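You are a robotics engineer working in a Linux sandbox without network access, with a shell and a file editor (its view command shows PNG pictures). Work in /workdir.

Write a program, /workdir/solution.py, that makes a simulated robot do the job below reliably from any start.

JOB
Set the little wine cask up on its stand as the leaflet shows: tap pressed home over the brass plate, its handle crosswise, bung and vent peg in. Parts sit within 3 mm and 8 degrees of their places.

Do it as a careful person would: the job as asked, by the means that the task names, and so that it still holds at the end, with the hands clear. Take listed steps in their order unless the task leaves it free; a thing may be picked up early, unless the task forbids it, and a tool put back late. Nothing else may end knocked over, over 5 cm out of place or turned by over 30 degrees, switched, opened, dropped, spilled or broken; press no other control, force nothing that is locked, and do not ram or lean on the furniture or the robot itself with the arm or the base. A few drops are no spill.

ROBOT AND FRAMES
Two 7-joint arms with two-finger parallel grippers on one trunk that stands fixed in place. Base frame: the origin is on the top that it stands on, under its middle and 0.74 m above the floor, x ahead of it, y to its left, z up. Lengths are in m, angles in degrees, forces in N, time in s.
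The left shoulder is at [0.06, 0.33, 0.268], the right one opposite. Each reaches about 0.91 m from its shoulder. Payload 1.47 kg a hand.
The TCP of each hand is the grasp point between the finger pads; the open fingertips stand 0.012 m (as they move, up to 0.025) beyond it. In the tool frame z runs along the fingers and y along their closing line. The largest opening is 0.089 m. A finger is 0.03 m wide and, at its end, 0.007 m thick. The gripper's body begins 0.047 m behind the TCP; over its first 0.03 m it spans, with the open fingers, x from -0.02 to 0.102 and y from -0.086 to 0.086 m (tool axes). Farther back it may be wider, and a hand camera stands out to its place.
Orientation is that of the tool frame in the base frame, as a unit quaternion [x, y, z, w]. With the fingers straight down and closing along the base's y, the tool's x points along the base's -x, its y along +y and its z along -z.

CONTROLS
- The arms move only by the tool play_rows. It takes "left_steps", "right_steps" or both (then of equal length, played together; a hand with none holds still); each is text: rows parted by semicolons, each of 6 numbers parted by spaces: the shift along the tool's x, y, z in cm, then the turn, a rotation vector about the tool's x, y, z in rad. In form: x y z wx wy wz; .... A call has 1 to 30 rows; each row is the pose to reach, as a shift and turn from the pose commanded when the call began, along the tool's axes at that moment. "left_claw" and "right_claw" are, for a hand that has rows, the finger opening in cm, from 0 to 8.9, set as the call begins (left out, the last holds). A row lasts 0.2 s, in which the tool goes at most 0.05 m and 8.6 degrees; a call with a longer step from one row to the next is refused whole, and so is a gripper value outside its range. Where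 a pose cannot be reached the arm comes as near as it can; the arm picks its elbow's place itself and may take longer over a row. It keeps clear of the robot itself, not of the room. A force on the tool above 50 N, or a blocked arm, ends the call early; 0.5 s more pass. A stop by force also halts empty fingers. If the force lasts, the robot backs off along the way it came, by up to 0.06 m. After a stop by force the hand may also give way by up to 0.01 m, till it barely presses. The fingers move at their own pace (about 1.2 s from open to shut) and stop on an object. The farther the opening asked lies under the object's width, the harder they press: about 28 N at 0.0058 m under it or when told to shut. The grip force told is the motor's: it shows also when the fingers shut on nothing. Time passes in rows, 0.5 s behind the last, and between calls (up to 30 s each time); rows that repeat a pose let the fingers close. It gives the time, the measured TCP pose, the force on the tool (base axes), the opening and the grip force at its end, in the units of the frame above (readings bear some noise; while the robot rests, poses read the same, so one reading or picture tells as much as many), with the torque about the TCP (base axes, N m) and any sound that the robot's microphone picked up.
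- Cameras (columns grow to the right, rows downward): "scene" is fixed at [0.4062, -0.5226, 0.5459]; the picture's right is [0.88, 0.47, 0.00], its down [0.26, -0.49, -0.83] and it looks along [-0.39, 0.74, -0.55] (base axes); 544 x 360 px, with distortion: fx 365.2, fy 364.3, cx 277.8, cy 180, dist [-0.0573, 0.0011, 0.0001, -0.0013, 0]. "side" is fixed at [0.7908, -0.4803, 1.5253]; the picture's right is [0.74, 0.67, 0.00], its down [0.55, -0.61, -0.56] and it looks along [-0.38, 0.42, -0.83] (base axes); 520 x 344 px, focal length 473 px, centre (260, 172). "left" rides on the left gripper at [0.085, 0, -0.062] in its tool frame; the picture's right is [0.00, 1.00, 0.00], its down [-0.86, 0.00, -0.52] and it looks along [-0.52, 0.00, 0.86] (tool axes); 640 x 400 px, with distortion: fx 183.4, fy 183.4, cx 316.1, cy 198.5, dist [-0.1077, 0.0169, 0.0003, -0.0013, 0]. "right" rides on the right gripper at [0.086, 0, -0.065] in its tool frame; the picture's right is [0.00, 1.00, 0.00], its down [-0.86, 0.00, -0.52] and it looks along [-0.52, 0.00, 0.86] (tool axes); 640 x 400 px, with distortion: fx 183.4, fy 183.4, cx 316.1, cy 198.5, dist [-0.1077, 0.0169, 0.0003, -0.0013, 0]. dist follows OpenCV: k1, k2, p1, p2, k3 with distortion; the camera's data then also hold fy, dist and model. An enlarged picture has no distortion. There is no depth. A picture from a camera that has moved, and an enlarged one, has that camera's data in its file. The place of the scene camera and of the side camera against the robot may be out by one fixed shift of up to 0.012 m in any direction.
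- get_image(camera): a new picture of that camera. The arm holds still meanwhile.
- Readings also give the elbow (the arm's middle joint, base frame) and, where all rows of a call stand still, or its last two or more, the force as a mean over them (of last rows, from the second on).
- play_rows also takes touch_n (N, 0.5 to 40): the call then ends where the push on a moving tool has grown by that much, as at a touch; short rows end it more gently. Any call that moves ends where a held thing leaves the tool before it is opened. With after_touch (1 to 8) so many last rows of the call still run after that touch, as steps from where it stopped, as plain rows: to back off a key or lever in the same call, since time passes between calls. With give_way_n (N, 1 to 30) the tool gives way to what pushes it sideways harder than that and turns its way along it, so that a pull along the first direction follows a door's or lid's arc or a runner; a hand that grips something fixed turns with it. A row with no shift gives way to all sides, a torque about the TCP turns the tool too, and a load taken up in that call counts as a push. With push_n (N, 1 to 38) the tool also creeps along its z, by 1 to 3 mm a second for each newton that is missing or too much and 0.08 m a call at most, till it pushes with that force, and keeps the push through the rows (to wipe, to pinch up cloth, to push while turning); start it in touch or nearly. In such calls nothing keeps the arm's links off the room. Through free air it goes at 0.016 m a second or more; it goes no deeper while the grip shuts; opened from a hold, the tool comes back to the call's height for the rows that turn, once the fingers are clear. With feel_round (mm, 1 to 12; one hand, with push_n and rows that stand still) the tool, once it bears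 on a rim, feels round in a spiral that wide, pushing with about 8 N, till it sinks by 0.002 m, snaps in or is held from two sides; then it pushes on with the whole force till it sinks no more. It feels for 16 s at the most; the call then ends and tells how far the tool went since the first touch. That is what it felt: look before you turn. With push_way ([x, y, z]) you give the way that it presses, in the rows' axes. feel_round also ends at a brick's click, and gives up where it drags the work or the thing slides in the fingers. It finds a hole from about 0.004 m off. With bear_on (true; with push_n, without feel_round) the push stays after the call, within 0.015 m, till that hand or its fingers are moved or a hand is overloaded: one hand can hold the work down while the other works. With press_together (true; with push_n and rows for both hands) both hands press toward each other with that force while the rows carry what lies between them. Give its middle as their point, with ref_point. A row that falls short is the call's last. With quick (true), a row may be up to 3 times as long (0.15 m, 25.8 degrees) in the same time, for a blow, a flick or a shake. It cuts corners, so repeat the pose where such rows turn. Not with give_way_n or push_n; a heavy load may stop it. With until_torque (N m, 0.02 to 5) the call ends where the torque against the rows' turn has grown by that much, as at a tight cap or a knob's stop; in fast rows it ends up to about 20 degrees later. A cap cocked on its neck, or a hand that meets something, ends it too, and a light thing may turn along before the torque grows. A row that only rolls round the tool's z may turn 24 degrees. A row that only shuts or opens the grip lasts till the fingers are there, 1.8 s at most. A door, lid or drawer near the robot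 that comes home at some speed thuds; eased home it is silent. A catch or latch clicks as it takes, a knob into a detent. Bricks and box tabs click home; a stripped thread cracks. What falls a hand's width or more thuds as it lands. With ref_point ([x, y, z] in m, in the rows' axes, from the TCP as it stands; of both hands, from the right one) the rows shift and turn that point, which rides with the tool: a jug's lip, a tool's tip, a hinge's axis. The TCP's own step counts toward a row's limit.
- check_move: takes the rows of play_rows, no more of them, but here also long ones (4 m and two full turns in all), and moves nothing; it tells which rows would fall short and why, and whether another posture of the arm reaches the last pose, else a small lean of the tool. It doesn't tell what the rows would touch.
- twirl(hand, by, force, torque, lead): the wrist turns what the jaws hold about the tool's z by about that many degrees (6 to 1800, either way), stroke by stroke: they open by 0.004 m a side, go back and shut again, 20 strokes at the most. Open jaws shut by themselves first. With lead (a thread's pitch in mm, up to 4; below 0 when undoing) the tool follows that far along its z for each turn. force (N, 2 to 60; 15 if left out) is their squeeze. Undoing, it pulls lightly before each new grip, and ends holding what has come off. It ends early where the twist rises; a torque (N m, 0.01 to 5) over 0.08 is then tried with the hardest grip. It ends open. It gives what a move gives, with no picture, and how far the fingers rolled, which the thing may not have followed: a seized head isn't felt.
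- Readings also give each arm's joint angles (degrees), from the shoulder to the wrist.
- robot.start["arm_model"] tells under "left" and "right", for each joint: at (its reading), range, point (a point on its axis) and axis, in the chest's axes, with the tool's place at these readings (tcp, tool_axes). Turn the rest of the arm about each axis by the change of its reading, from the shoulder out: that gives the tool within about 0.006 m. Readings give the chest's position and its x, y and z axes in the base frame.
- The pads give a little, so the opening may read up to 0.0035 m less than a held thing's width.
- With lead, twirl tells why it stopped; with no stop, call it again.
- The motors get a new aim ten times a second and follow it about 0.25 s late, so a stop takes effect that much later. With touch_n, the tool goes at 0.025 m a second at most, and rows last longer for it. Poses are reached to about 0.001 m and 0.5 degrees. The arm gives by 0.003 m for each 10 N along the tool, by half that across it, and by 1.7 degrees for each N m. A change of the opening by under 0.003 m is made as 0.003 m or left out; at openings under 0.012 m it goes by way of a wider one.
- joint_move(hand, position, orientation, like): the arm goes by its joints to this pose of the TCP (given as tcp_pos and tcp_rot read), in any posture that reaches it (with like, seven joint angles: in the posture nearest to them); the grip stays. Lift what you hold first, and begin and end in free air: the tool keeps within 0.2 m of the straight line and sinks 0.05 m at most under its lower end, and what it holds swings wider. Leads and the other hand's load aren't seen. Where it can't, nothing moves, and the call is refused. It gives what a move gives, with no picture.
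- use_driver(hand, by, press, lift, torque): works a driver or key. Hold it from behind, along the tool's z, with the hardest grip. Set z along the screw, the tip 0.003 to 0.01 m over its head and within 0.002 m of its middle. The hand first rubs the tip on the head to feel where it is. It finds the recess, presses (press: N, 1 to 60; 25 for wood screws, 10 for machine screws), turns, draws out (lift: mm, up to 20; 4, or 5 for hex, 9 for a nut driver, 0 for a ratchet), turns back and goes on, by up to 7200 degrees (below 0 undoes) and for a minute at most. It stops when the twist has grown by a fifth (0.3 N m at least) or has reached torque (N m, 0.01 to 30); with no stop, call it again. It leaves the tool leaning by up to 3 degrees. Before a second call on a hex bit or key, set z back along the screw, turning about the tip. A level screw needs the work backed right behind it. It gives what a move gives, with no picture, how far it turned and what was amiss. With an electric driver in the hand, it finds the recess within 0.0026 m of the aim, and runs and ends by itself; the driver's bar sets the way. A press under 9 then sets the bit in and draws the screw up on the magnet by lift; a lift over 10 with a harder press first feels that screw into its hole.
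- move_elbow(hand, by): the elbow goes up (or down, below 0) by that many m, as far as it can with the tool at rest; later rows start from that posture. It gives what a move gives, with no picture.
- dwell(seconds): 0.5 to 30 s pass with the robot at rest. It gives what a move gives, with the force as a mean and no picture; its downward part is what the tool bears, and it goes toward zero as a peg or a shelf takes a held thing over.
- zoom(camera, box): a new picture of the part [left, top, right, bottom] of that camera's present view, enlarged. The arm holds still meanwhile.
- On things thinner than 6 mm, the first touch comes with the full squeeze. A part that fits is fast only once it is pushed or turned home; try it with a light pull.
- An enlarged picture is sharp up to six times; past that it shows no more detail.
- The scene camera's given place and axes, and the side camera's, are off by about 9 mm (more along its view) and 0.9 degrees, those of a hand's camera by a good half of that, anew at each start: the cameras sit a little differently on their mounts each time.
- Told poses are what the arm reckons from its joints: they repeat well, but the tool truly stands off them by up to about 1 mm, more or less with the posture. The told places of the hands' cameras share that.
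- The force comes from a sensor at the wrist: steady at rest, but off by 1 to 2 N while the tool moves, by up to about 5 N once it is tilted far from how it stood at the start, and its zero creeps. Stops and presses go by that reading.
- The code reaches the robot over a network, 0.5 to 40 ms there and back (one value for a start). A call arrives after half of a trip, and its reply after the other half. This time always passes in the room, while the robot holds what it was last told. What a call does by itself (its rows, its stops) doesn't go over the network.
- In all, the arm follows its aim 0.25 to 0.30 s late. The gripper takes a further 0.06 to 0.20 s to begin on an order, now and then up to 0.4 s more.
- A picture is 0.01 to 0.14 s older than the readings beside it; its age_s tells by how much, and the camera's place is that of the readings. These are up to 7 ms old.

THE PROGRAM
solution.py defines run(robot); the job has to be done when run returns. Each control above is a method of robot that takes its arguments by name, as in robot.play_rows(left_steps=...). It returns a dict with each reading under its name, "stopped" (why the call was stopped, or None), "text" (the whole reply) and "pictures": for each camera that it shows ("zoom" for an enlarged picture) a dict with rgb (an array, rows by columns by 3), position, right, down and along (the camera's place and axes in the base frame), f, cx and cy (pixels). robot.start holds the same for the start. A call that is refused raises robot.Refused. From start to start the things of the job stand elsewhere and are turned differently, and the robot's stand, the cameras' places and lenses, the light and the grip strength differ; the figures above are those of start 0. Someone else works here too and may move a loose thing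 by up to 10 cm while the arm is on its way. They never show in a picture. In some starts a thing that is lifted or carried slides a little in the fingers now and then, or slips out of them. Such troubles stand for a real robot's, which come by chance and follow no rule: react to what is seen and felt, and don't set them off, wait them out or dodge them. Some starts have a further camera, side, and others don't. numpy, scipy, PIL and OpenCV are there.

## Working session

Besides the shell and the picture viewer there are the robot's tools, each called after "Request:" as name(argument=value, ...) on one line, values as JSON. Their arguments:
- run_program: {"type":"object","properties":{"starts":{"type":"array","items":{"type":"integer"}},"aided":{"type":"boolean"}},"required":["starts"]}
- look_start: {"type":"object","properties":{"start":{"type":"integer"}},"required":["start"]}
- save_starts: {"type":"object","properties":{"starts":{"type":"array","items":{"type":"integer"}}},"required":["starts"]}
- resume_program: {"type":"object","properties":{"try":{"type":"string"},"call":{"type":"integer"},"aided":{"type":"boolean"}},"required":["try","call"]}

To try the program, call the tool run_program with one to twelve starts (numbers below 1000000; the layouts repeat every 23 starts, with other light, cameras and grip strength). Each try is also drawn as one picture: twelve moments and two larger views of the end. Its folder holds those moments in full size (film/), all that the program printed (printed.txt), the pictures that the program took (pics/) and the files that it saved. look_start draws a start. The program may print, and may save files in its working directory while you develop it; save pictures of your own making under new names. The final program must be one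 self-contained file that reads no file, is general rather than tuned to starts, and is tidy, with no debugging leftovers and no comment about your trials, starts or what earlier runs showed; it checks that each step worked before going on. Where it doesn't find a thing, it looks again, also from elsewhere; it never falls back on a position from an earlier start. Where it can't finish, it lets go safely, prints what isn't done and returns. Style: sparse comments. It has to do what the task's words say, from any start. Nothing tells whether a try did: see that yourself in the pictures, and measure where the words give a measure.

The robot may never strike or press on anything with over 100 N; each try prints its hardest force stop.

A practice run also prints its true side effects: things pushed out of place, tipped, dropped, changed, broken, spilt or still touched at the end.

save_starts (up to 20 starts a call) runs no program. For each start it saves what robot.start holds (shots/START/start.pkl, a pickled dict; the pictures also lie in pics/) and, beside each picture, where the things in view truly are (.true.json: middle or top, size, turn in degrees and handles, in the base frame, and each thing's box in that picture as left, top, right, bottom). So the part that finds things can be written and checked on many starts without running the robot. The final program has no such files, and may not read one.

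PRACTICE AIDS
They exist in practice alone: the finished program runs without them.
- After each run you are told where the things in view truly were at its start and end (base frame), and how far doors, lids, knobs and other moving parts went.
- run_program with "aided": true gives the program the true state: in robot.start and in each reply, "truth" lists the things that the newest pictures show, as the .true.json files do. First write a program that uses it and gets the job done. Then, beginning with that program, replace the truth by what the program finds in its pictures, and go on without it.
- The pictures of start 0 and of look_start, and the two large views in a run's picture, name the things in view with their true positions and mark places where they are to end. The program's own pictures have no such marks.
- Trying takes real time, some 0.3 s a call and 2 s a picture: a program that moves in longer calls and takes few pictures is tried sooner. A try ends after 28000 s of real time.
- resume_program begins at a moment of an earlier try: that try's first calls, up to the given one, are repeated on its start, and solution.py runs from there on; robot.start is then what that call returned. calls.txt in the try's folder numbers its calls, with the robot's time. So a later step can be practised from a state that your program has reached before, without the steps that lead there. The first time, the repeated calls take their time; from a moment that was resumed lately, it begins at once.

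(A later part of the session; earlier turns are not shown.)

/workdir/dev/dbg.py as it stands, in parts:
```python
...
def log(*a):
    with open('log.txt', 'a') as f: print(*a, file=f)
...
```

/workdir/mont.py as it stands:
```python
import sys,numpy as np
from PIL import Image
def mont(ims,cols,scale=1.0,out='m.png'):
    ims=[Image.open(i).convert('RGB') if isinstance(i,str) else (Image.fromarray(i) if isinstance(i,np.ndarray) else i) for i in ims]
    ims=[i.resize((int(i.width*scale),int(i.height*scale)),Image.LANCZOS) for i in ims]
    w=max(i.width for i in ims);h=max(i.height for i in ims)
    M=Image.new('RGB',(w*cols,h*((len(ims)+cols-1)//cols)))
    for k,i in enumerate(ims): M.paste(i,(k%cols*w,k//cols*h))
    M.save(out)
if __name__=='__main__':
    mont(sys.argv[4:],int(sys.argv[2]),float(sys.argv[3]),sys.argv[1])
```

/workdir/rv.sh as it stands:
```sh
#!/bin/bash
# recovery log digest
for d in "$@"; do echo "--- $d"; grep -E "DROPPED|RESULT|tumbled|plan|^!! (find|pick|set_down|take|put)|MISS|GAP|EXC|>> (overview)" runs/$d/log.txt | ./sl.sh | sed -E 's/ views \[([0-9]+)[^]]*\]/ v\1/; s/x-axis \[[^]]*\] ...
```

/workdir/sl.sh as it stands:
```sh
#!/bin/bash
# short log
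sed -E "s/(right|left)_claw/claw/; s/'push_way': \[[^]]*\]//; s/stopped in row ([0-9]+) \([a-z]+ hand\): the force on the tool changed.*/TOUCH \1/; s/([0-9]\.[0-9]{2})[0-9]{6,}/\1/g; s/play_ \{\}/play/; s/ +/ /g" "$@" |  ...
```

```bash
cd /workdir; ./rv.sh 029_start14 029_start0
```

```text
--- 029_start14
>> overview #49
DROPPED rail transit (190 22 38 yaw 139 tilt 5)
 tumbled rail v79 spot [190 23 18] r 66 -> (192 22 20 yaw -34 tilt 1) m 0 16.1s
 tumbled rail v91 spot [192 22 19] r 27 -> (192 22 19 yaw -34 tilt 0) m 0 12.6s
RESULT ok rail calls 74-114 86s
DROPPED tap above (173 375 95 yaw 85 tilt 9)
 tumbled tap v130 spot [172 354 17] r 45 -> (178 347 37 yaw 102 tilt 60) m 0 19.0s
>> overview #138
 tumbled tap v157 spot [176 283 0. ] r 45 -> (173 279 12 yaw -80 tilt 174) m 0 17.6s
 EXC #174 right joint_move (184 286 219 yaw -45 tilt 179) the right arm refused: it found no way there; nothing moved None 
 tumbled tap v169 spot [170 299 -0] r 21 -> (173 278 13 yaw -93 tilt 173) m 0 16.9s
 plan left part (173 278 13 yaw -93 tilt 173) tool (190 281 48 yaw -6 tilt 153) w 10 station (268 457 9 yaw 30 tilt 90) tool (286 426 25 yaw 120 tilt 115) 7.4s
 EXC #191 left play_rows (192 284 174 yaw -7 tilt 154) the tap left the fingers stopped in row 6 (left hand): the held thing left the tool; the commanded pose is now the 
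!! set_down the tap left the fingers
RESULT fail tap calls 125-191 the tap left the fingers [([172.0, 305.0, 20], 168.0, 83)]
DROPPED handle transit (214 351 64 yaw 92 tilt 6)
 tumbled handle v212 spot [214 351 0. ] r 38 -> (210 326 6 yaw -105 tilt 105) m 0 19.0s
 EXC #225 left joint_move (231 303 221 yaw 135 tilt 179) the left arm refused: it found no way there; nothing moved None 
 EXC #225 left joint_move (231 303 221 yaw 135 tilt 179) the left arm refused: it found no way there; nothing moved None 
 tumbled handle v224 spot [210 325 -2] r 19 -> (210 327 7 yaw -121 tilt 103) m 0 15.5s
>> overview #232
 tumbled handle v249 spot [212 336 0. ] r 38 -> (210 326 8 yaw -111 tilt 102) m 0 18.5s
 tumbled handle v261 spot [210 324 -0] r 19 -> (210 326 7 yaw -108 tilt 104) m 0 15.5s
 tumbled handle v277 spot [172 286 0. ] r 38 -> (210 325 7 yaw -117 tilt 103) m 0 19.4s
 tumbled handle v292 spot [209 323 -1] r 19 -> (210 326 8 yaw -111 tilt 103) m 0 14.7s
 no more plans 1.6s
!! pick_up no grip was found for the handle as it lies
RESULT fail handle calls 207-300 no grip was found for the handle as it lies [([210.0, 324.0, 7], 171.0, 103)]
DROPPED bung transit (210 372 77 yaw 92 tilt 6)
 tumbled bung v320 spot [210 372. 0. ] r 34 -> (197 346 27 yaw -90 tilt 87) m 0 7.0s
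>> overview #328
 tumbled bung v345 spot [214 335 0. ] r 34 -> (207 308 14 yaw 170 tilt 77) m 0 6.8s
 tumbled bung v361 spot [172 284 0. ] r 34 -> (194 300 28 yaw -105 tilt 61) m 0 6.9s
 tumbled bung v373 spot [218 298 0. ] r 34 -> (208 311 13 yaw -97 tilt 72) m 0 7.3s
 tumbled bung v388 spot [268 507 0. ] r 34 -> (278 507 11 yaw -86 tilt 179) m 0 8.1s
 tumbled bung v400 spot [278 507 -0] r 18 -> (278 507 12 yaw -86 tilt 179) m 0 5.8s
 tumbled bung v413 spot [172 335 0. ] r 34 -> (173 323 13 yaw -90 tilt 56) m 0 6.7s
 tumbled bung v425 spot [173 323 0] r 18 -> (172 322 12 yaw -88 tilt 58) m 0 5.5s
 tumbled bung v437 spot [178 479 0. ] r 34 -> (211 483 27 yaw -90 tilt 78) m 0 6.8s
 tumbled bung v449 spot [174 421 0. ] r 34 -> (209 422 10 yaw 88 tilt 77) m 0 6.1s
!! find the bung has fallen and was not found
RESULT fail bung calls 315-457 the bung has fallen and was not found [([278.0, 507.0, 13], -94.0, 180)]
DROPPED vent peg transit (194 444 74 yaw 109 tilt 8)
 tumbled vent peg v477 spot [194 444 17] r 36 -> (209 434 5 yaw 156 tilt 88) m 0 5.4s
 tumbled vent peg v489 spot [209 435 -0] r 18 -> (208 434 5 yaw 156 tilt 87) m 0 4.7s
 no more plans 7.3s
!! pick_up no grip was found for the vent peg as it lies
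RESULT fail vent peg calls 472-497 no grip was found for the vent peg as it lies [([209.0, 435.0, 6], 158.0, 88)]
--- 029_start0
>> overview #49
DROPPED rail transit (237 -23 64 yaw 109 tilt 13)
 tumbled rail v79 spot [239 -24 0. ] r 66 -> (211 -46 -0 yaw 144 tilt 0) m 0 16.1s
 tumbled rail v91 spot [211 -46 -0] r 27 -> (211 -46 -0 yaw 145 tilt 0) m 0 13.1s
RESULT ok rail calls 74-116 88s
DROPPED tap above (171 368 94 yaw 82 tilt 4)
 tumbled tap v132 spot [168 348 17] r 45 -> (170 375 24 yaw 77 tilt 60) m 0 18.7s
 tumbled tap v144 spot [173 356 2] r 21 -> (162 371 8 yaw 76 tilt 59) m 0 14.6s
>> overview #152
 tumbled tap v169 spot [120 389 0. ] r 45 -> (109 418 8 yaw 97 tilt 91) m 0 19.1s
 tumbled tap v181 spot [103 397 -0] r 21 -> (109 418 9 yaw 97 tilt 90) m 0 16.7s
 no more plans 27.4s
!! pick_up no grip was found for the tap as it lies
RESULT fail tap calls 127-189 no grip was found for the tap as it lies [([103.0, 397.0, 9], 17.0, 90)]
DROPPED handle transit (191 385 78 yaw 111 tilt 3)
 tumbled handle v210 spot [191 385 16] r 38 -> (182 353 10 yaw 95 tilt 65) m 0 17.6s
>> overview #215
 tumbled handle v232 spot [126 390 0. ] r 38 -> (135 394 7 yaw -84 tilt 103) m 0 19.0s
 tumbled handle v244 spot [136 392 -0] r 19 -> (135 394 8 yaw -83 tilt 103) m 0 15.0s
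 no more plans 1.8s
!! pick_up no grip was found for the handle as it lies
RESULT fail handle calls 204-252 no grip was found for the handle as it lies [([136.0, 392.0, 7], 10.0, 103)]
DROPPED bung transit (210 375 95 yaw 102 tilt 5)
 tumbled bung v272 spot [210 375 0. ] r 34 -> (175 351 30 yaw 1 tilt 75) m 0 6.8s
>> overview #280
 tumbled bung v297 spot [263 340 0. ] r 34 -> (268 333 12 yaw 10 tilt 65) m 0 6.8s
 tumbled bung v309 spot [268 334 0] r 18 -> (268 333 10 yaw 11 tilt 65) m 0 5.9s
 plan left part (268 333 12 yaw -79 tilt 65) tool (270 321 30 yaw -80 tilt 179) w 26 station (175 475 24 yaw 104 tilt 0) tool (178 463 43 yaw 104 tilt 114) 3.5s
 EXC #329 left joint_move (263 362 221 yaw -127 tilt 154) the left arm refused: it found no way there; nothing moved None 
 MISS v336 tray hole (175 444 0 yaw 89 tilt 0) m 0 moved [-0 0 0 0 0 0] fit209
 EXC #348 left joint_move (187 427 221 yaw 104 tilt 114) the left arm refused: it found no way there; nothing moved None 
 EXC #348 left joint_move (187 427 221 yaw 104 tilt 114) the left arm refused: it found no way there; nothing moved None 
 tumbled bung v351 spot [175 475 16] r 34 -> (180 475 26 yaw -92 tilt 86) m 0 6.9s
 tumbled bung v363 spot [181 475 13] r 18 -> (180 475 27 yaw -92 tilt 86) m 0 5.5s
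 plan left part (180 475 27 yaw 177 tilt 86) tool (156 476 45 yaw 177 tilt 163) w 26 station (175 475 24 yaw -120 tilt 0) tool (183 489 50 yaw -120 tilt 109) 42.7s
 EXC #382 left joint_move (155 476 219 yaw 177 tilt 164) the left arm refused: it found no way there; nothing moved None 
!! set_down the left arm refused: it found no way there; nothing moved
RESULT fail bung calls 267-382 the left arm refused: it found no way there; nothing moved [([180.0, 475.0, 202], -90.0, 87)]
DROPPED vent peg transit (186 447 51 yaw 105 tilt 11)
 tumbled vent peg v407 spot [186 447 18] r 36 -> (207 437 5 yaw 176 tilt 87) m 0 5.3s
 tumbled vent peg v419 spot [207 437 -0] r 18 -> (207 437 6 yaw 177 tilt 88) m 0 4.8s
 no more plans 7.9s
!! pick_up no grip was found for the vent peg as it lies
RESULT fail vent peg calls 402-427 no grip was found for the vent peg as it lies [([207.0, 438.0, 6], 179.0, 88)]
```

```bash
cd /workdir; cat > rv.sh <<'EOF'
#!/bin/bash
# recovery log digest
for d in "$@"; do echo "--- $d"; grep -E "DROPPED|RESULT|tumbled|plan|drag|^!! (find|pick|set_down|take|put)|MISS|GAP|EXC|>> (overview)" runs/$d/log.txt | ./sl.sh | sed -E 's/ views \[([0-9]+)[^]]*\]/ v\1/; s/x-axis \[[^]]*\] //; s/ m 0\.([0-9]+)/ m\1/; s/([0-9])\.[0-9]*([] )])/\1\2/g; s/ \| / /g; s/the (left|right) arm refused: it found no way there.*/REFUSED/; s/ (yaw|tilt) / /g' | cut -c1-150 | uniq; done
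EOF
./rv.sh 029_start5 029_start7; grep -h "tumbled bung\|tumbled handle" runs/029_start14/log.txt | grep -o " m 0.[0-9]*" | tr -d '\n'
```

```text
--- 029_start5
 MISS v034 rack (189 -120 0 -90 0) m39 moved [0 -11 0 -0 -0 0] fit23
>> overview #53
DROPPED rail above (331 -139 41 76 14)
 tumbled rail v80 spot [ 333 -141 0 ] r 66 -> (347 -140 7 63 93) m84 16.2s
 tumbled rail v92 spot [ 355 -145 0] r 27 -> (347 -140 6 63 91) m85 12.7s
 plan right part (347 -140 6 -116 91) tool (359 -140 30 -117 165) w 20 station (314 -140 58 135 90) tool (324 -115 52 -90 105) 3.6s
 tumbled rail v133 spot [ 324 -139 0 ] r 66 -> (314 -140 57 -69 90) m91 16.7s
 tumbled rail v145 spot [ 323 -140 -0] r 27 -> (314 -140 57 -75 90) m86 12.9s
 plan right part (314 -140 58 -75 90) tool (340 -140 91 -0 159) w 12 station (324 -140 0 0 0) tool (358 -140 25 180 110) 1.9s
 tumbled rail v185 spot [ 324 -140 0 ] r 66 -> (324 -139 1 0 0) m81 15.1s
 tumbled rail v197 spot [ 324 -139 1] r 27 -> (324 -139 1 -179 0) m82 12.0s
RESULT ok rail calls 75-221 292s
DROPPED tap above (234 365 94 92 6)
 tumbled tap v237 spot [235 344 16] r 45 -> (271 341 8 40 90) m85 18.5s
 tumbled tap v249 spot [250 335 -0] r 21 -> (271 341 8 40 91) m83 16.1s
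 plan left part (271 341 9 40 91) tool (256 328 27 -49 158) w 58 station (224 366 45 -14 2) tool (210 388 46 -99 109) 2.4s
 tumbled tap v336 spot [205 372 16] r 45 -> (223 367 30 -12 6) m86 16.7s
 tumbled tap v348 spot [204 370 0] r 21 -> (223 367 30 -11 6) m89 15.6s
 EXC #368 left joint_move (231 364 106 -22 171) REFUSED
!! put_back REFUSED
RESULT fail tap calls 232-368 REFUSED
 EXC #368 left joint_move (231 364 106 -22 171) REFUSED
!! put_back REFUSED
DROPPED handle above (229 420 64 94 6)
 tumbled handle v383 spot [229 420 66] r 38 -> (205 408 74 79 96) m44 18.4s
>> overview #391
 GAP 1 left (197 439 135 45 180)
 tumbled handle v410 spot [148 390 0 ] r 38 -> (114 407 6 -176 74) m47 18.6s
 tumbled handle v422 spot [115 405 -4] r 19 -> (110 394 9 -43 96) m39 15.6s
 tumbled handle v434 spot [108 415 0 ] r 38 -> (122 405 16 -175 88) m51 19.5s
 tumbled handle v446 spot [121 407 1] r 19 -> (122 405 16 -175 86) m45 14.4s
 GAP -28 left (162 445 135 0 180)
 GAP -3 left (142 465 215 90 180)
 GAP -5 left (156 460 215 45 180)
 tumbled handle v458 spot [142 445 0 ] r 38 -> (158 405 10 -87 89) m46 19.4s
 tumbled handle v470 spot [156 405 -5] r 19 -> (150 404 13 -80 93) m45 15.2s
 tumbled handle v483 spot [218 360 0 ] r 38 -> (218 341 18 92 16) m45 16.8s
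 GAP -28 left (239 341 137 0 180)
 GAP -26 left (233 327 137 -45 180)
 GAP -4 left (239 341 217 0 180)
 tumbled handle v495 spot [218 341 2] r 19 -> (231 355 12 92 63) m60 15.4s
 tumbled handle v507 spot [210 419 0 ] r 38 -> (216 420 26 93 49) m83 17.0s
 tumbled handle v519 spot [215 419 13] r 19 -> (216 420 26 93 49) m80 12.8s
 plan left part (216 420 26 -86 49) tool (212 419 50 3 139) w 8 station (302 360 15 90 90) tool (321 360 30 180 180) 1.2s
!! pick_up the fingers did not close square on the handle
RESULT fail handle calls 378-537 the fingers did not close square on the handle [([215.0, 419.0, 28], -177.0, 49)]
DROPPED bung above (224 484 89 100 8)
 tumbled bung v556 spot [224 484 89] r 34 -> (216 453 92 90 76) m35 7.3s
>> overview #564
 tumbled bung v584 spot [149 390 0 ] r 34 -> (134 402 10 -85 67) m50 7.6s
 GAP 1 left (184 452 206 45 180)
 tumbled bung v596 spot [135 402 -1] r 18 -> (140 406 12 3 91) m38 6.0s
 tumbled bung v608 spot [168 476 0 ] r 34 -> (163 472 11 -133 179) m81 7.5s
 tumbled bung v620 spot [163 472 -0] r 18 -> (163 472 11 -98 179) m80 6.0s
 no more plans 21.1s
!! pick_up no grip was found for the bung as it lies
RESULT fail bung calls 551-628 no grip was found for the bung as it lies []
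 GAP -28 left (224 526 115 90 179)
 GAP -39 left (224 525 115 90 180)
 GAP -22 left (227 432 115 90 180)
 GAP -39 left (224 534 115 90 180)
 GAP -39 left (209 555 115 90 180)
 GAP -30 left (231 429 115 90 180)
 MISS v645 vent peg (220 548 18 90 0) m40 moved [-2 -1 0 0 -0 -0] fit442
 GAP -38 left (213 558 115 90 180)
 GAP -21 left (229 536 115 90 179)
!! take the vent peg was not found
 GAP -28 left (224 506 149 -90 180)
 GAP -28 left (210 512 149 -135 180)
 GAP -4 left (238 512 229 -45 180)
 GAP -4 left (210 512 229 -135 180)
 GAP -5 left (204 526 229 180 180)
 GAP -18 left (224 456 149 -90 180)
 GAP -15 left (274 476 149 -45 180)
 GAP -13 left (175 476 149 -135 180)
 tumbled vent peg v653 spot [224 526 17] r 36 -> (225 526 18 90 0) m76 5.8s
 tumbled vent peg v665 spot [224 525 3 ] r 18 -> (225 525 17 19 0) m85 4.1s
 no more plans 39.4s
!! pick_up no grip was found for the vent peg as it lies
RESULT fail vent peg calls 648-673 no grip was found for the vent peg as it lies []
--- 029_start7
>> overview #48
DROPPED rail transit (260 -10 41 78 5)
 tumbled rail v78 spot [259 -11 0 ] r 66 -> (279 -10 7 -118 93) m85 16.5s
 tumbled rail v90 spot [288 -15 0 ] r 27 -> (279 -10 6 -118 93) m82 13.6s
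 plan right part (279 -10 7 61 93) tool (297 -2 30 62 164) w 20 station (314 -60 58 135 90) tool (324 -84 74 90 105) 2.9s
 tumbled rail v132 spot [324 -60 0 ] r 66 -> (315 -60 58 -149 89) m87 16.3s
 tumbled rail v144 spot [325 -60 0] r 27 -> (315 -60 57 172 89) m85 13.2s
 plan right part (315 -60 58 172 89) tool (342 -60 122 -0 160) w 12 station (324 -60 0 0 0) tool (389 -60 26 180 110) 2.3s
 tumbled rail v185 spot [324 -60 0 ] r 66 -> (325 -60 0 0 1) m79 14.8s
 tumbled rail v197 spot [325 -60 0] r 27 -> (325 -59 0 180 0) m83 11.9s
RESULT ok rail calls 73-222 293s
DROPPED tap above (228 358 76 92 8)
 tumbled tap v238 spot [230 338 17] r 45 -> (210 302 22 79 136) m44 16.9s
>> overview #246
 tumbled tap v265 spot [195 270 0 ] r 45 -> (199 258 8 -106 91) m85 18.7s
 tumbled tap v277 spot [197 280 -0] r 21 -> (199 258 8 -106 91) m83 17.6s
 plan left part (199 258 9 -106 91) tool (173 266 28 -16 178) w 10 station (272 260 9 -90 90) tool (245 260 27 -0 180) 8.6s
 tumbled tap v322 spot [264 280 0 ] r 45 -> (272 260 9 -89 91) m84 18.7s
 tumbled tap v334 spot [263 280 0] r 21 -> (272 260 9 -89 90) m71 16.1s
 plan left part (272 260 9 -89 90) tool (271 280 28 0 154) w 58 station (225 365 45 89 2) tool (244 345 44 175 114) 6.2s
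 EXC #357 left joint_move (272 280 220 0 154) REFUSED
!! set_down REFUSED
RESULT fail tap calls 233-357 REFUSED
DROPPED handle transit (228 377 47 106 6)
 tumbled handle v383 spot [228 377 17] r 38 -> (228 376 33 106 0) m84 18.2s
 tumbled handle v395 spot [228 376 17] r 19 -> (228 376 33 105 0) m83 15.5s
RESULT ok handle calls 378-420 100s
DROPPED bung above (230 478 90 89 9)
 tumbled bung v437 spot [230 478 17] r 34 -> (234 481 34 89 84) m35 6.9s
>> overview #445
 tumbled bung v463 spot [270 299 0 ] r 34 -> (262 280 15 90 107) m41 7.1s
 tumbled bung v479 spot [228 477 0 ] r 34 -> (234 471 28 89 83) m32 6.7s
 tumbled bung v491 spot [124 593 0 ] r 34 -> (118 599 12 102 90) m90 7.1s
 tumbled bung v503 spot [117 599 -0] r 18 -> (118 599 12 103 89) m89 7.1s
 plan left part (118 599 13 -167 89) tool (137 603 30 13 160) w 26 station (225 475 24 89 0) tool (226 492 44 -90 110) 18.8s
 EXC #522 left joint_move (138 603 220 12 160) REFUSED
 MISS v529 tray hole (226 445 0 89 0) m46 moved [0 -0 0 -0 0 0] fit316
 tumbled bung v545 spot [225 475 16] r 34 -> (190 443 6 89 97) m33 6.6s
>> overview #553
 tumbled bung v569 spot [270 300 0 ] r 34 -> (269 283 16 90 104) m42 7.6s
 tumbled bung v581 spot [130 564 0 ] r 34 -> (125 566 11 -86 179) m84 7.3s
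 tumbled bung v593 spot [124 566 -0] r 18 -> (124 566 11 -121 179) m75 6.1s
 no more plans 3.6s
!! pick_up no grip was found for the bung as it lies
RESULT fail bung calls 432-601 no grip was found for the bung as it lies []
DROPPED vent peg above (223 526 86 94 4)
 tumbled vent peg v618 spot [223 525 17] r 36 -> (225 525 17 89 0) m86 5.4s
 tumbled vent peg v630 spot [225 525 2 ] r 18 -> (225 524 18 89 0) m75 4.0s
RESULT ok vent peg calls 613-655 90s
 m 0.58 m 0.60 m 0.67 m 0.60 m 0.74 m 0.64 m 0.39 m 0.39 m 0.34 m 0.41 m 0.71 m 0.60 m 0.54 m 0.45 m 0.32 m 0.33
```

```bash
cd /workdir; awk '/>> pick_up bung/{c++} c==1' runs/029_start0/log.txt | sed -n 1,45p | ./sl.sh | cut -c1-170; cd runs/029_start0; ls v3[1-5]*.jpg
```

```text
>> pick_up bung #317
 plan left part (268.8 333.9 12.0 | yaw -79.59 tilt 65.32) tool (270.6 321.5 30.8 | yaw -80.82 tilt 179.35) w 26 station (175.6 475.3 24.7 | yaw 104.82 tilt 0.06) tool (1
 #318 t=661.1 l play_ {'claw': 3.40} (268.9 364.6 128.3 | yaw -89.92 tilt 179.84) F [-0.7 1. 0.5] M [-0.15 -0.11 0.01] op 33.5/0N 
 #319 t=662.7 l play (268.7 364.5 220.4 | yaw -90.00 tilt 179.74) F [-0.4 0.9 0.5] M [-0.13 -0.07 0.02] op 33.5/0N 
 #320 t=663.8 l joint {} (270.1 320.7 220.2 | yaw -81.08 tilt 179.30) F [-0.5 0.9 0.1] M [-0.13 -0.08 0. ] op 33.5/0N [ 58. -29. -38. 140. 160. -65. 132.]
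 #321 t=665.8 l play (269.9 321.0 80.6 | yaw -81.08 tilt 179.30) F [-0.6 0.7 0.4] M [-0.09 -0.1 0. ] op 33.5/0N 
 see v322 bung (269.2 333.6 12.3 | yaw -79.58 tilt 65.50) m 0.89 moved [-0.09 0.35 0.40 | 0.31 0.17 -0.00] fit200
 #323 t=666.6 l play (269.8 321.1 80.6 | yaw -81.08 tilt 179.31) F [-0.6 0.7 0.3] M [-0.1 -0.09 0. ] op 33.5/0N 
 #324 t=667.6 l play (270.7 321.1 55.7 | yaw -81.08 tilt 179.30) F [-0.5 1. 0.3] M [-0.14 -0.07 0.01] op 33.5/0N 
 #325 t=669.1 l play_ {'touch_n': 5} (270.9 321.3 30.8 | yaw -80.91 tilt 179.19) F [-0.4 1.1 0.4] M [-0.15 -0.07 0.01] op 33.5/0N 
 #326 t=670.6 l play_ {'claw': 0} (270.9 321.3 30.9 | yaw -80.91 tilt 179.06) F [-0.7 1. 0.5] M [-0.13 -0.09 0.01] op 25.7/28N 
 #327 t=673.0 l play_ {'touch_n': 15} (271.1 321.5 55.5 | yaw -80.91 tilt 179.06) F [-0.5 0.8 0.4] M [-0.11 -0.08 -0.01] op 25.7/28N 
>> set_down #327
 #328 t=675.4 l play (271.1 321.2 221.4 | yaw -80.91 tilt 179.06) F [-0.5 0.8 0.2] M [-0.11 -0.09 0.01] op 25.7/28N 
 #329 t=677.6 l joint {} (263.1 362.9 221.4 | yaw -127.94 tilt 154.41) F [-0.1 0.6 0. ] M [-0.08 -0.03 0.03] op 25.7/28N [ 63. -5. -52. 131. 163. -76. 72.]
 EXC #329 left joint_move (263.1 362.9 221.4 | yaw -127.94 tilt 154.41) the left arm refused: it found no way there; nothing moved | None 
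 #330 t=679.6 l joint {} (246.4 427.3 221.1 | yaw -179.19 tilt 133.34) F [0. 0.5 0.2] M [-0.07 -0.02 0.03] op 25.7/28N [ 62. 4. -50. 138. 149. -76. 20.]
 #331 t=681.0 l joint {} (178.3 463.8 219.9 | yaw 104.53 tilt 114.62) F [ 0.2 -0.1 -0.1] M [0.01 0.01 0.03] op 25.7/27N [ 68. 0. -40. 163. 138. -77. -13.]
 #332 t=683.1 l play (178.8 463.7 73.1 | yaw 105.17 tilt 114.65) F [ 0.1 -0.2 0.2] M [-0.02 -0.01 0.01] op 25.7/28N 
 see v333 held bung (176.2 475.4 53.9 | yaw 105.01 tilt 0.32) m 0.86 moved [0.07 -0.46 -0.23 | -0.05 0.57 -0.00] fit201
 #334 t=684.6 l play_ {'touch_n': 4} (178.6 463.8 59.7 | yaw 104.95 tilt 114.09) F [0.3 0. 0.4] M [-0.05 -0.01 0.05] op 25.7/28N 
 see v335 held bung (176.0 475.6 40.4 | yaw 105.03 tilt 0.43) m 0.85 moved [-0.10 -0.08 -0.22 | -0.14 -0.13 0.00] fit208
 MISS v336 tray hole (175.3 444.7 0.2 | yaw 89.82 tilt 0.06) m 0.42 moved [-0.59 0.20 0.00 | 0.00 0.00 0.00] fit209
 #337 t=685.9 l play (178.0 464.2 53.5 | yaw 103.81 tilt 114.68) F [ 0.1 -0.3 0. ] M [ 0.02 -0.01 0.01] op 25.7/28N 
 #338 t=687.1 l play (178.2 464.1 52.1 | yaw 103.81 tilt 114.68) F [ 0.2 -0.2 0.2] M [-0.02 -0.01 0.02] op 25.7/28N 
 #339 t=688.2 l play (178.2 464.0 51.0 | yaw 103.81 tilt 114.68) F [ 0.2 -0.2 0.2] M [-0.03 -0.01 0.01] op 25.7/28N 
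 #340 t=689.3 l play (178.1 464.1 50.0 | yaw 103.81 tilt 114.68) F [ 0.3 -0.1 0.2] M [-0.03 0. 0.04] op 25.7/28N 
 #341 t=690.5 l play (178.3 463.9 47.8 | yaw 104.13 tilt 114.70) F [ 0.3 -0.1 0.2] M [-0.02 0. 0.05] op 25.7/28N 
 #342 t=691.6 l play (178.6 463.5 46.8 | yaw 103.81 tilt 114.68) F [ 0.2 -0.2 0.2] M [-0.01 0. 0.03] op 25.7/28N 
 #343 t=692.8 l play (178.4 463.7 45.4 | yaw 103.81 tilt 114.68) F [0.4 0. 0. ] M [0. 0.02 0.06] op 25.7/28N 
 #344 t=693.9 l play (178.4 463.7 44.6 | yaw 103.81 tilt 114.68) F [ 0.4 -0.1 0.3] M [-0.04 0.01 0.05] op 25.7/28N 
 #345 t=695.0 l play_ {'claw': 3.40} (178.4 463.7 44.5 | yaw 103.81 tilt 114.68) F [ 0.5 -0.2 0.2] M [-0.02 0.02 0.07] op 34.4/0N 
 #346 t=697.0 l play (187.7 427.8 61.4 | yaw 103.81 tilt 114.68) F [0.3 0. 0.2] M [-0.02 0.01 0.04] op 34.4/0N 
 text: out of reach, approached as far as the arm can: row 7 (row 7: the arm would meet the robot's body; short by 0.009 m and 0.0 degrees) / right_tcp_pos: [0.33, -0.150
>> find bung #346
 #347 t=698.5 l play_ {'claw': 6.0} (191.9 430.2 60.2 | yaw 103.93 tilt 114.92) F [14.3 10.6 -2. ] M [-0.06 0.12 0.37] op 57.3/0N 
 #348 t=700.7 l play (187.0 427.4 221.0 | yaw 104.67 tilt 114.67) F [ 0.3 0.1 -0.1] M [0.01 0.01 0.06] op 60.5/0N 
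 EXC #348 left joint_move (187.0 427.4 221.0 | yaw 104.67 tilt 114.67) the left arm refused: it found no way there; nothing moved | None 
 EXC #348 left joint_move (187.0 427.4 221.0 | yaw 104.67 tilt 114.67) the left arm refused: it found no way there; nothing moved | None 
 #349 t=705.1 l joint {} (145.8 475.8 219.4 | yaw 0.11 tilt 179.84) F [-0.3 0.8 0.6] M [-0.11 -0.06 0.01] op 60.5/0N [ 4. -43. -36. 148. 155. -71. 165.]
 #350 t=706.5 l play (145.6 474.9 144.9 | yaw -0.00 tilt 179.68) F [-0.3 0.6 0.8] M [-0.09 -0.04 0.01] op 60.5/0N 
 #352 t=707.9 l play (145.2 475.0 220.4 | yaw 0.00 tilt 179.89) F [-0.2 0.8 0.6] M [-0.11 -0.04 0.01] op 60.5/0N 
 #353 t=713.5 l joint {} (175.9 445.1 219.9 | yaw 89.84 tilt 180.00) F [-0.4 1. 0.5] M [-0.15 -0.06 0.01] op 60.5/0N [ 23. -47. -36. 149. 153. -73. -86.]
 #354 t=714.8 l play (175.7 444.8 144.1 | yaw 89.92 tilt 179.84) F [-0.5 0.9 0.6] M [-0.13 -0.09 0.01] op 60.5/0N 
 #356 t=716.3 l play (175.4 444.8 221.0 | yaw 89.84 tilt 179.89) F [-0.4 0.8 0.5] M [-0.13 -0.06 0.01] op 60.5/0N 
v313.jpg
v317.jpg
v322.jpg
v333.jpg
v335.jpg
v336.jpg
v351.jpg
v355.jpg
v359.jpg
```

```bash
cd /workdir; R=runs/029_start0; python3 mont.py m.png 3 0.8 $R/v322.jpg $R/v335.jpg $R/v336.jpg $R/v351.jpg runs/029_start14/v400.jpg runs/029_start14/v224.jpg
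```

```text
(no output)
```

View /workdir/m.png

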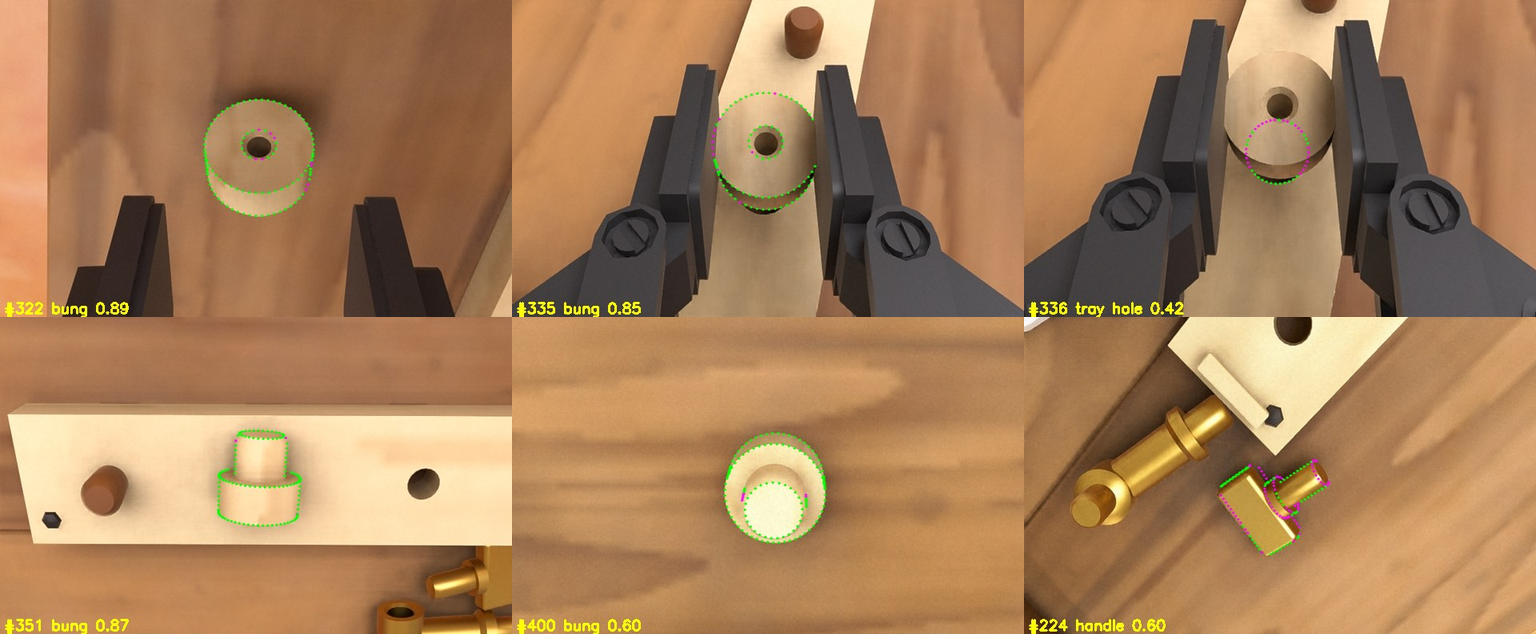

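```bash
cd /workdir; python3 - <<'EOF'
from mont import mont
from PIL import Image
import glob
ims=[]
for f in ['029_start14/v261','029_start14/v265','029_start14/v269','029_start0/v244','029_start0/v248','029_start0/v252']:
    g=glob.glob('runs/'+f+'.jpg')
    if not g: print('no',f); continue
    im=Image.open(g[0]); ims.append(im.crop((200,90,440,310)).resize((528,484),Image.LANCZOS))
mont(ims,3)
EOF
```

```text
(no output)
```

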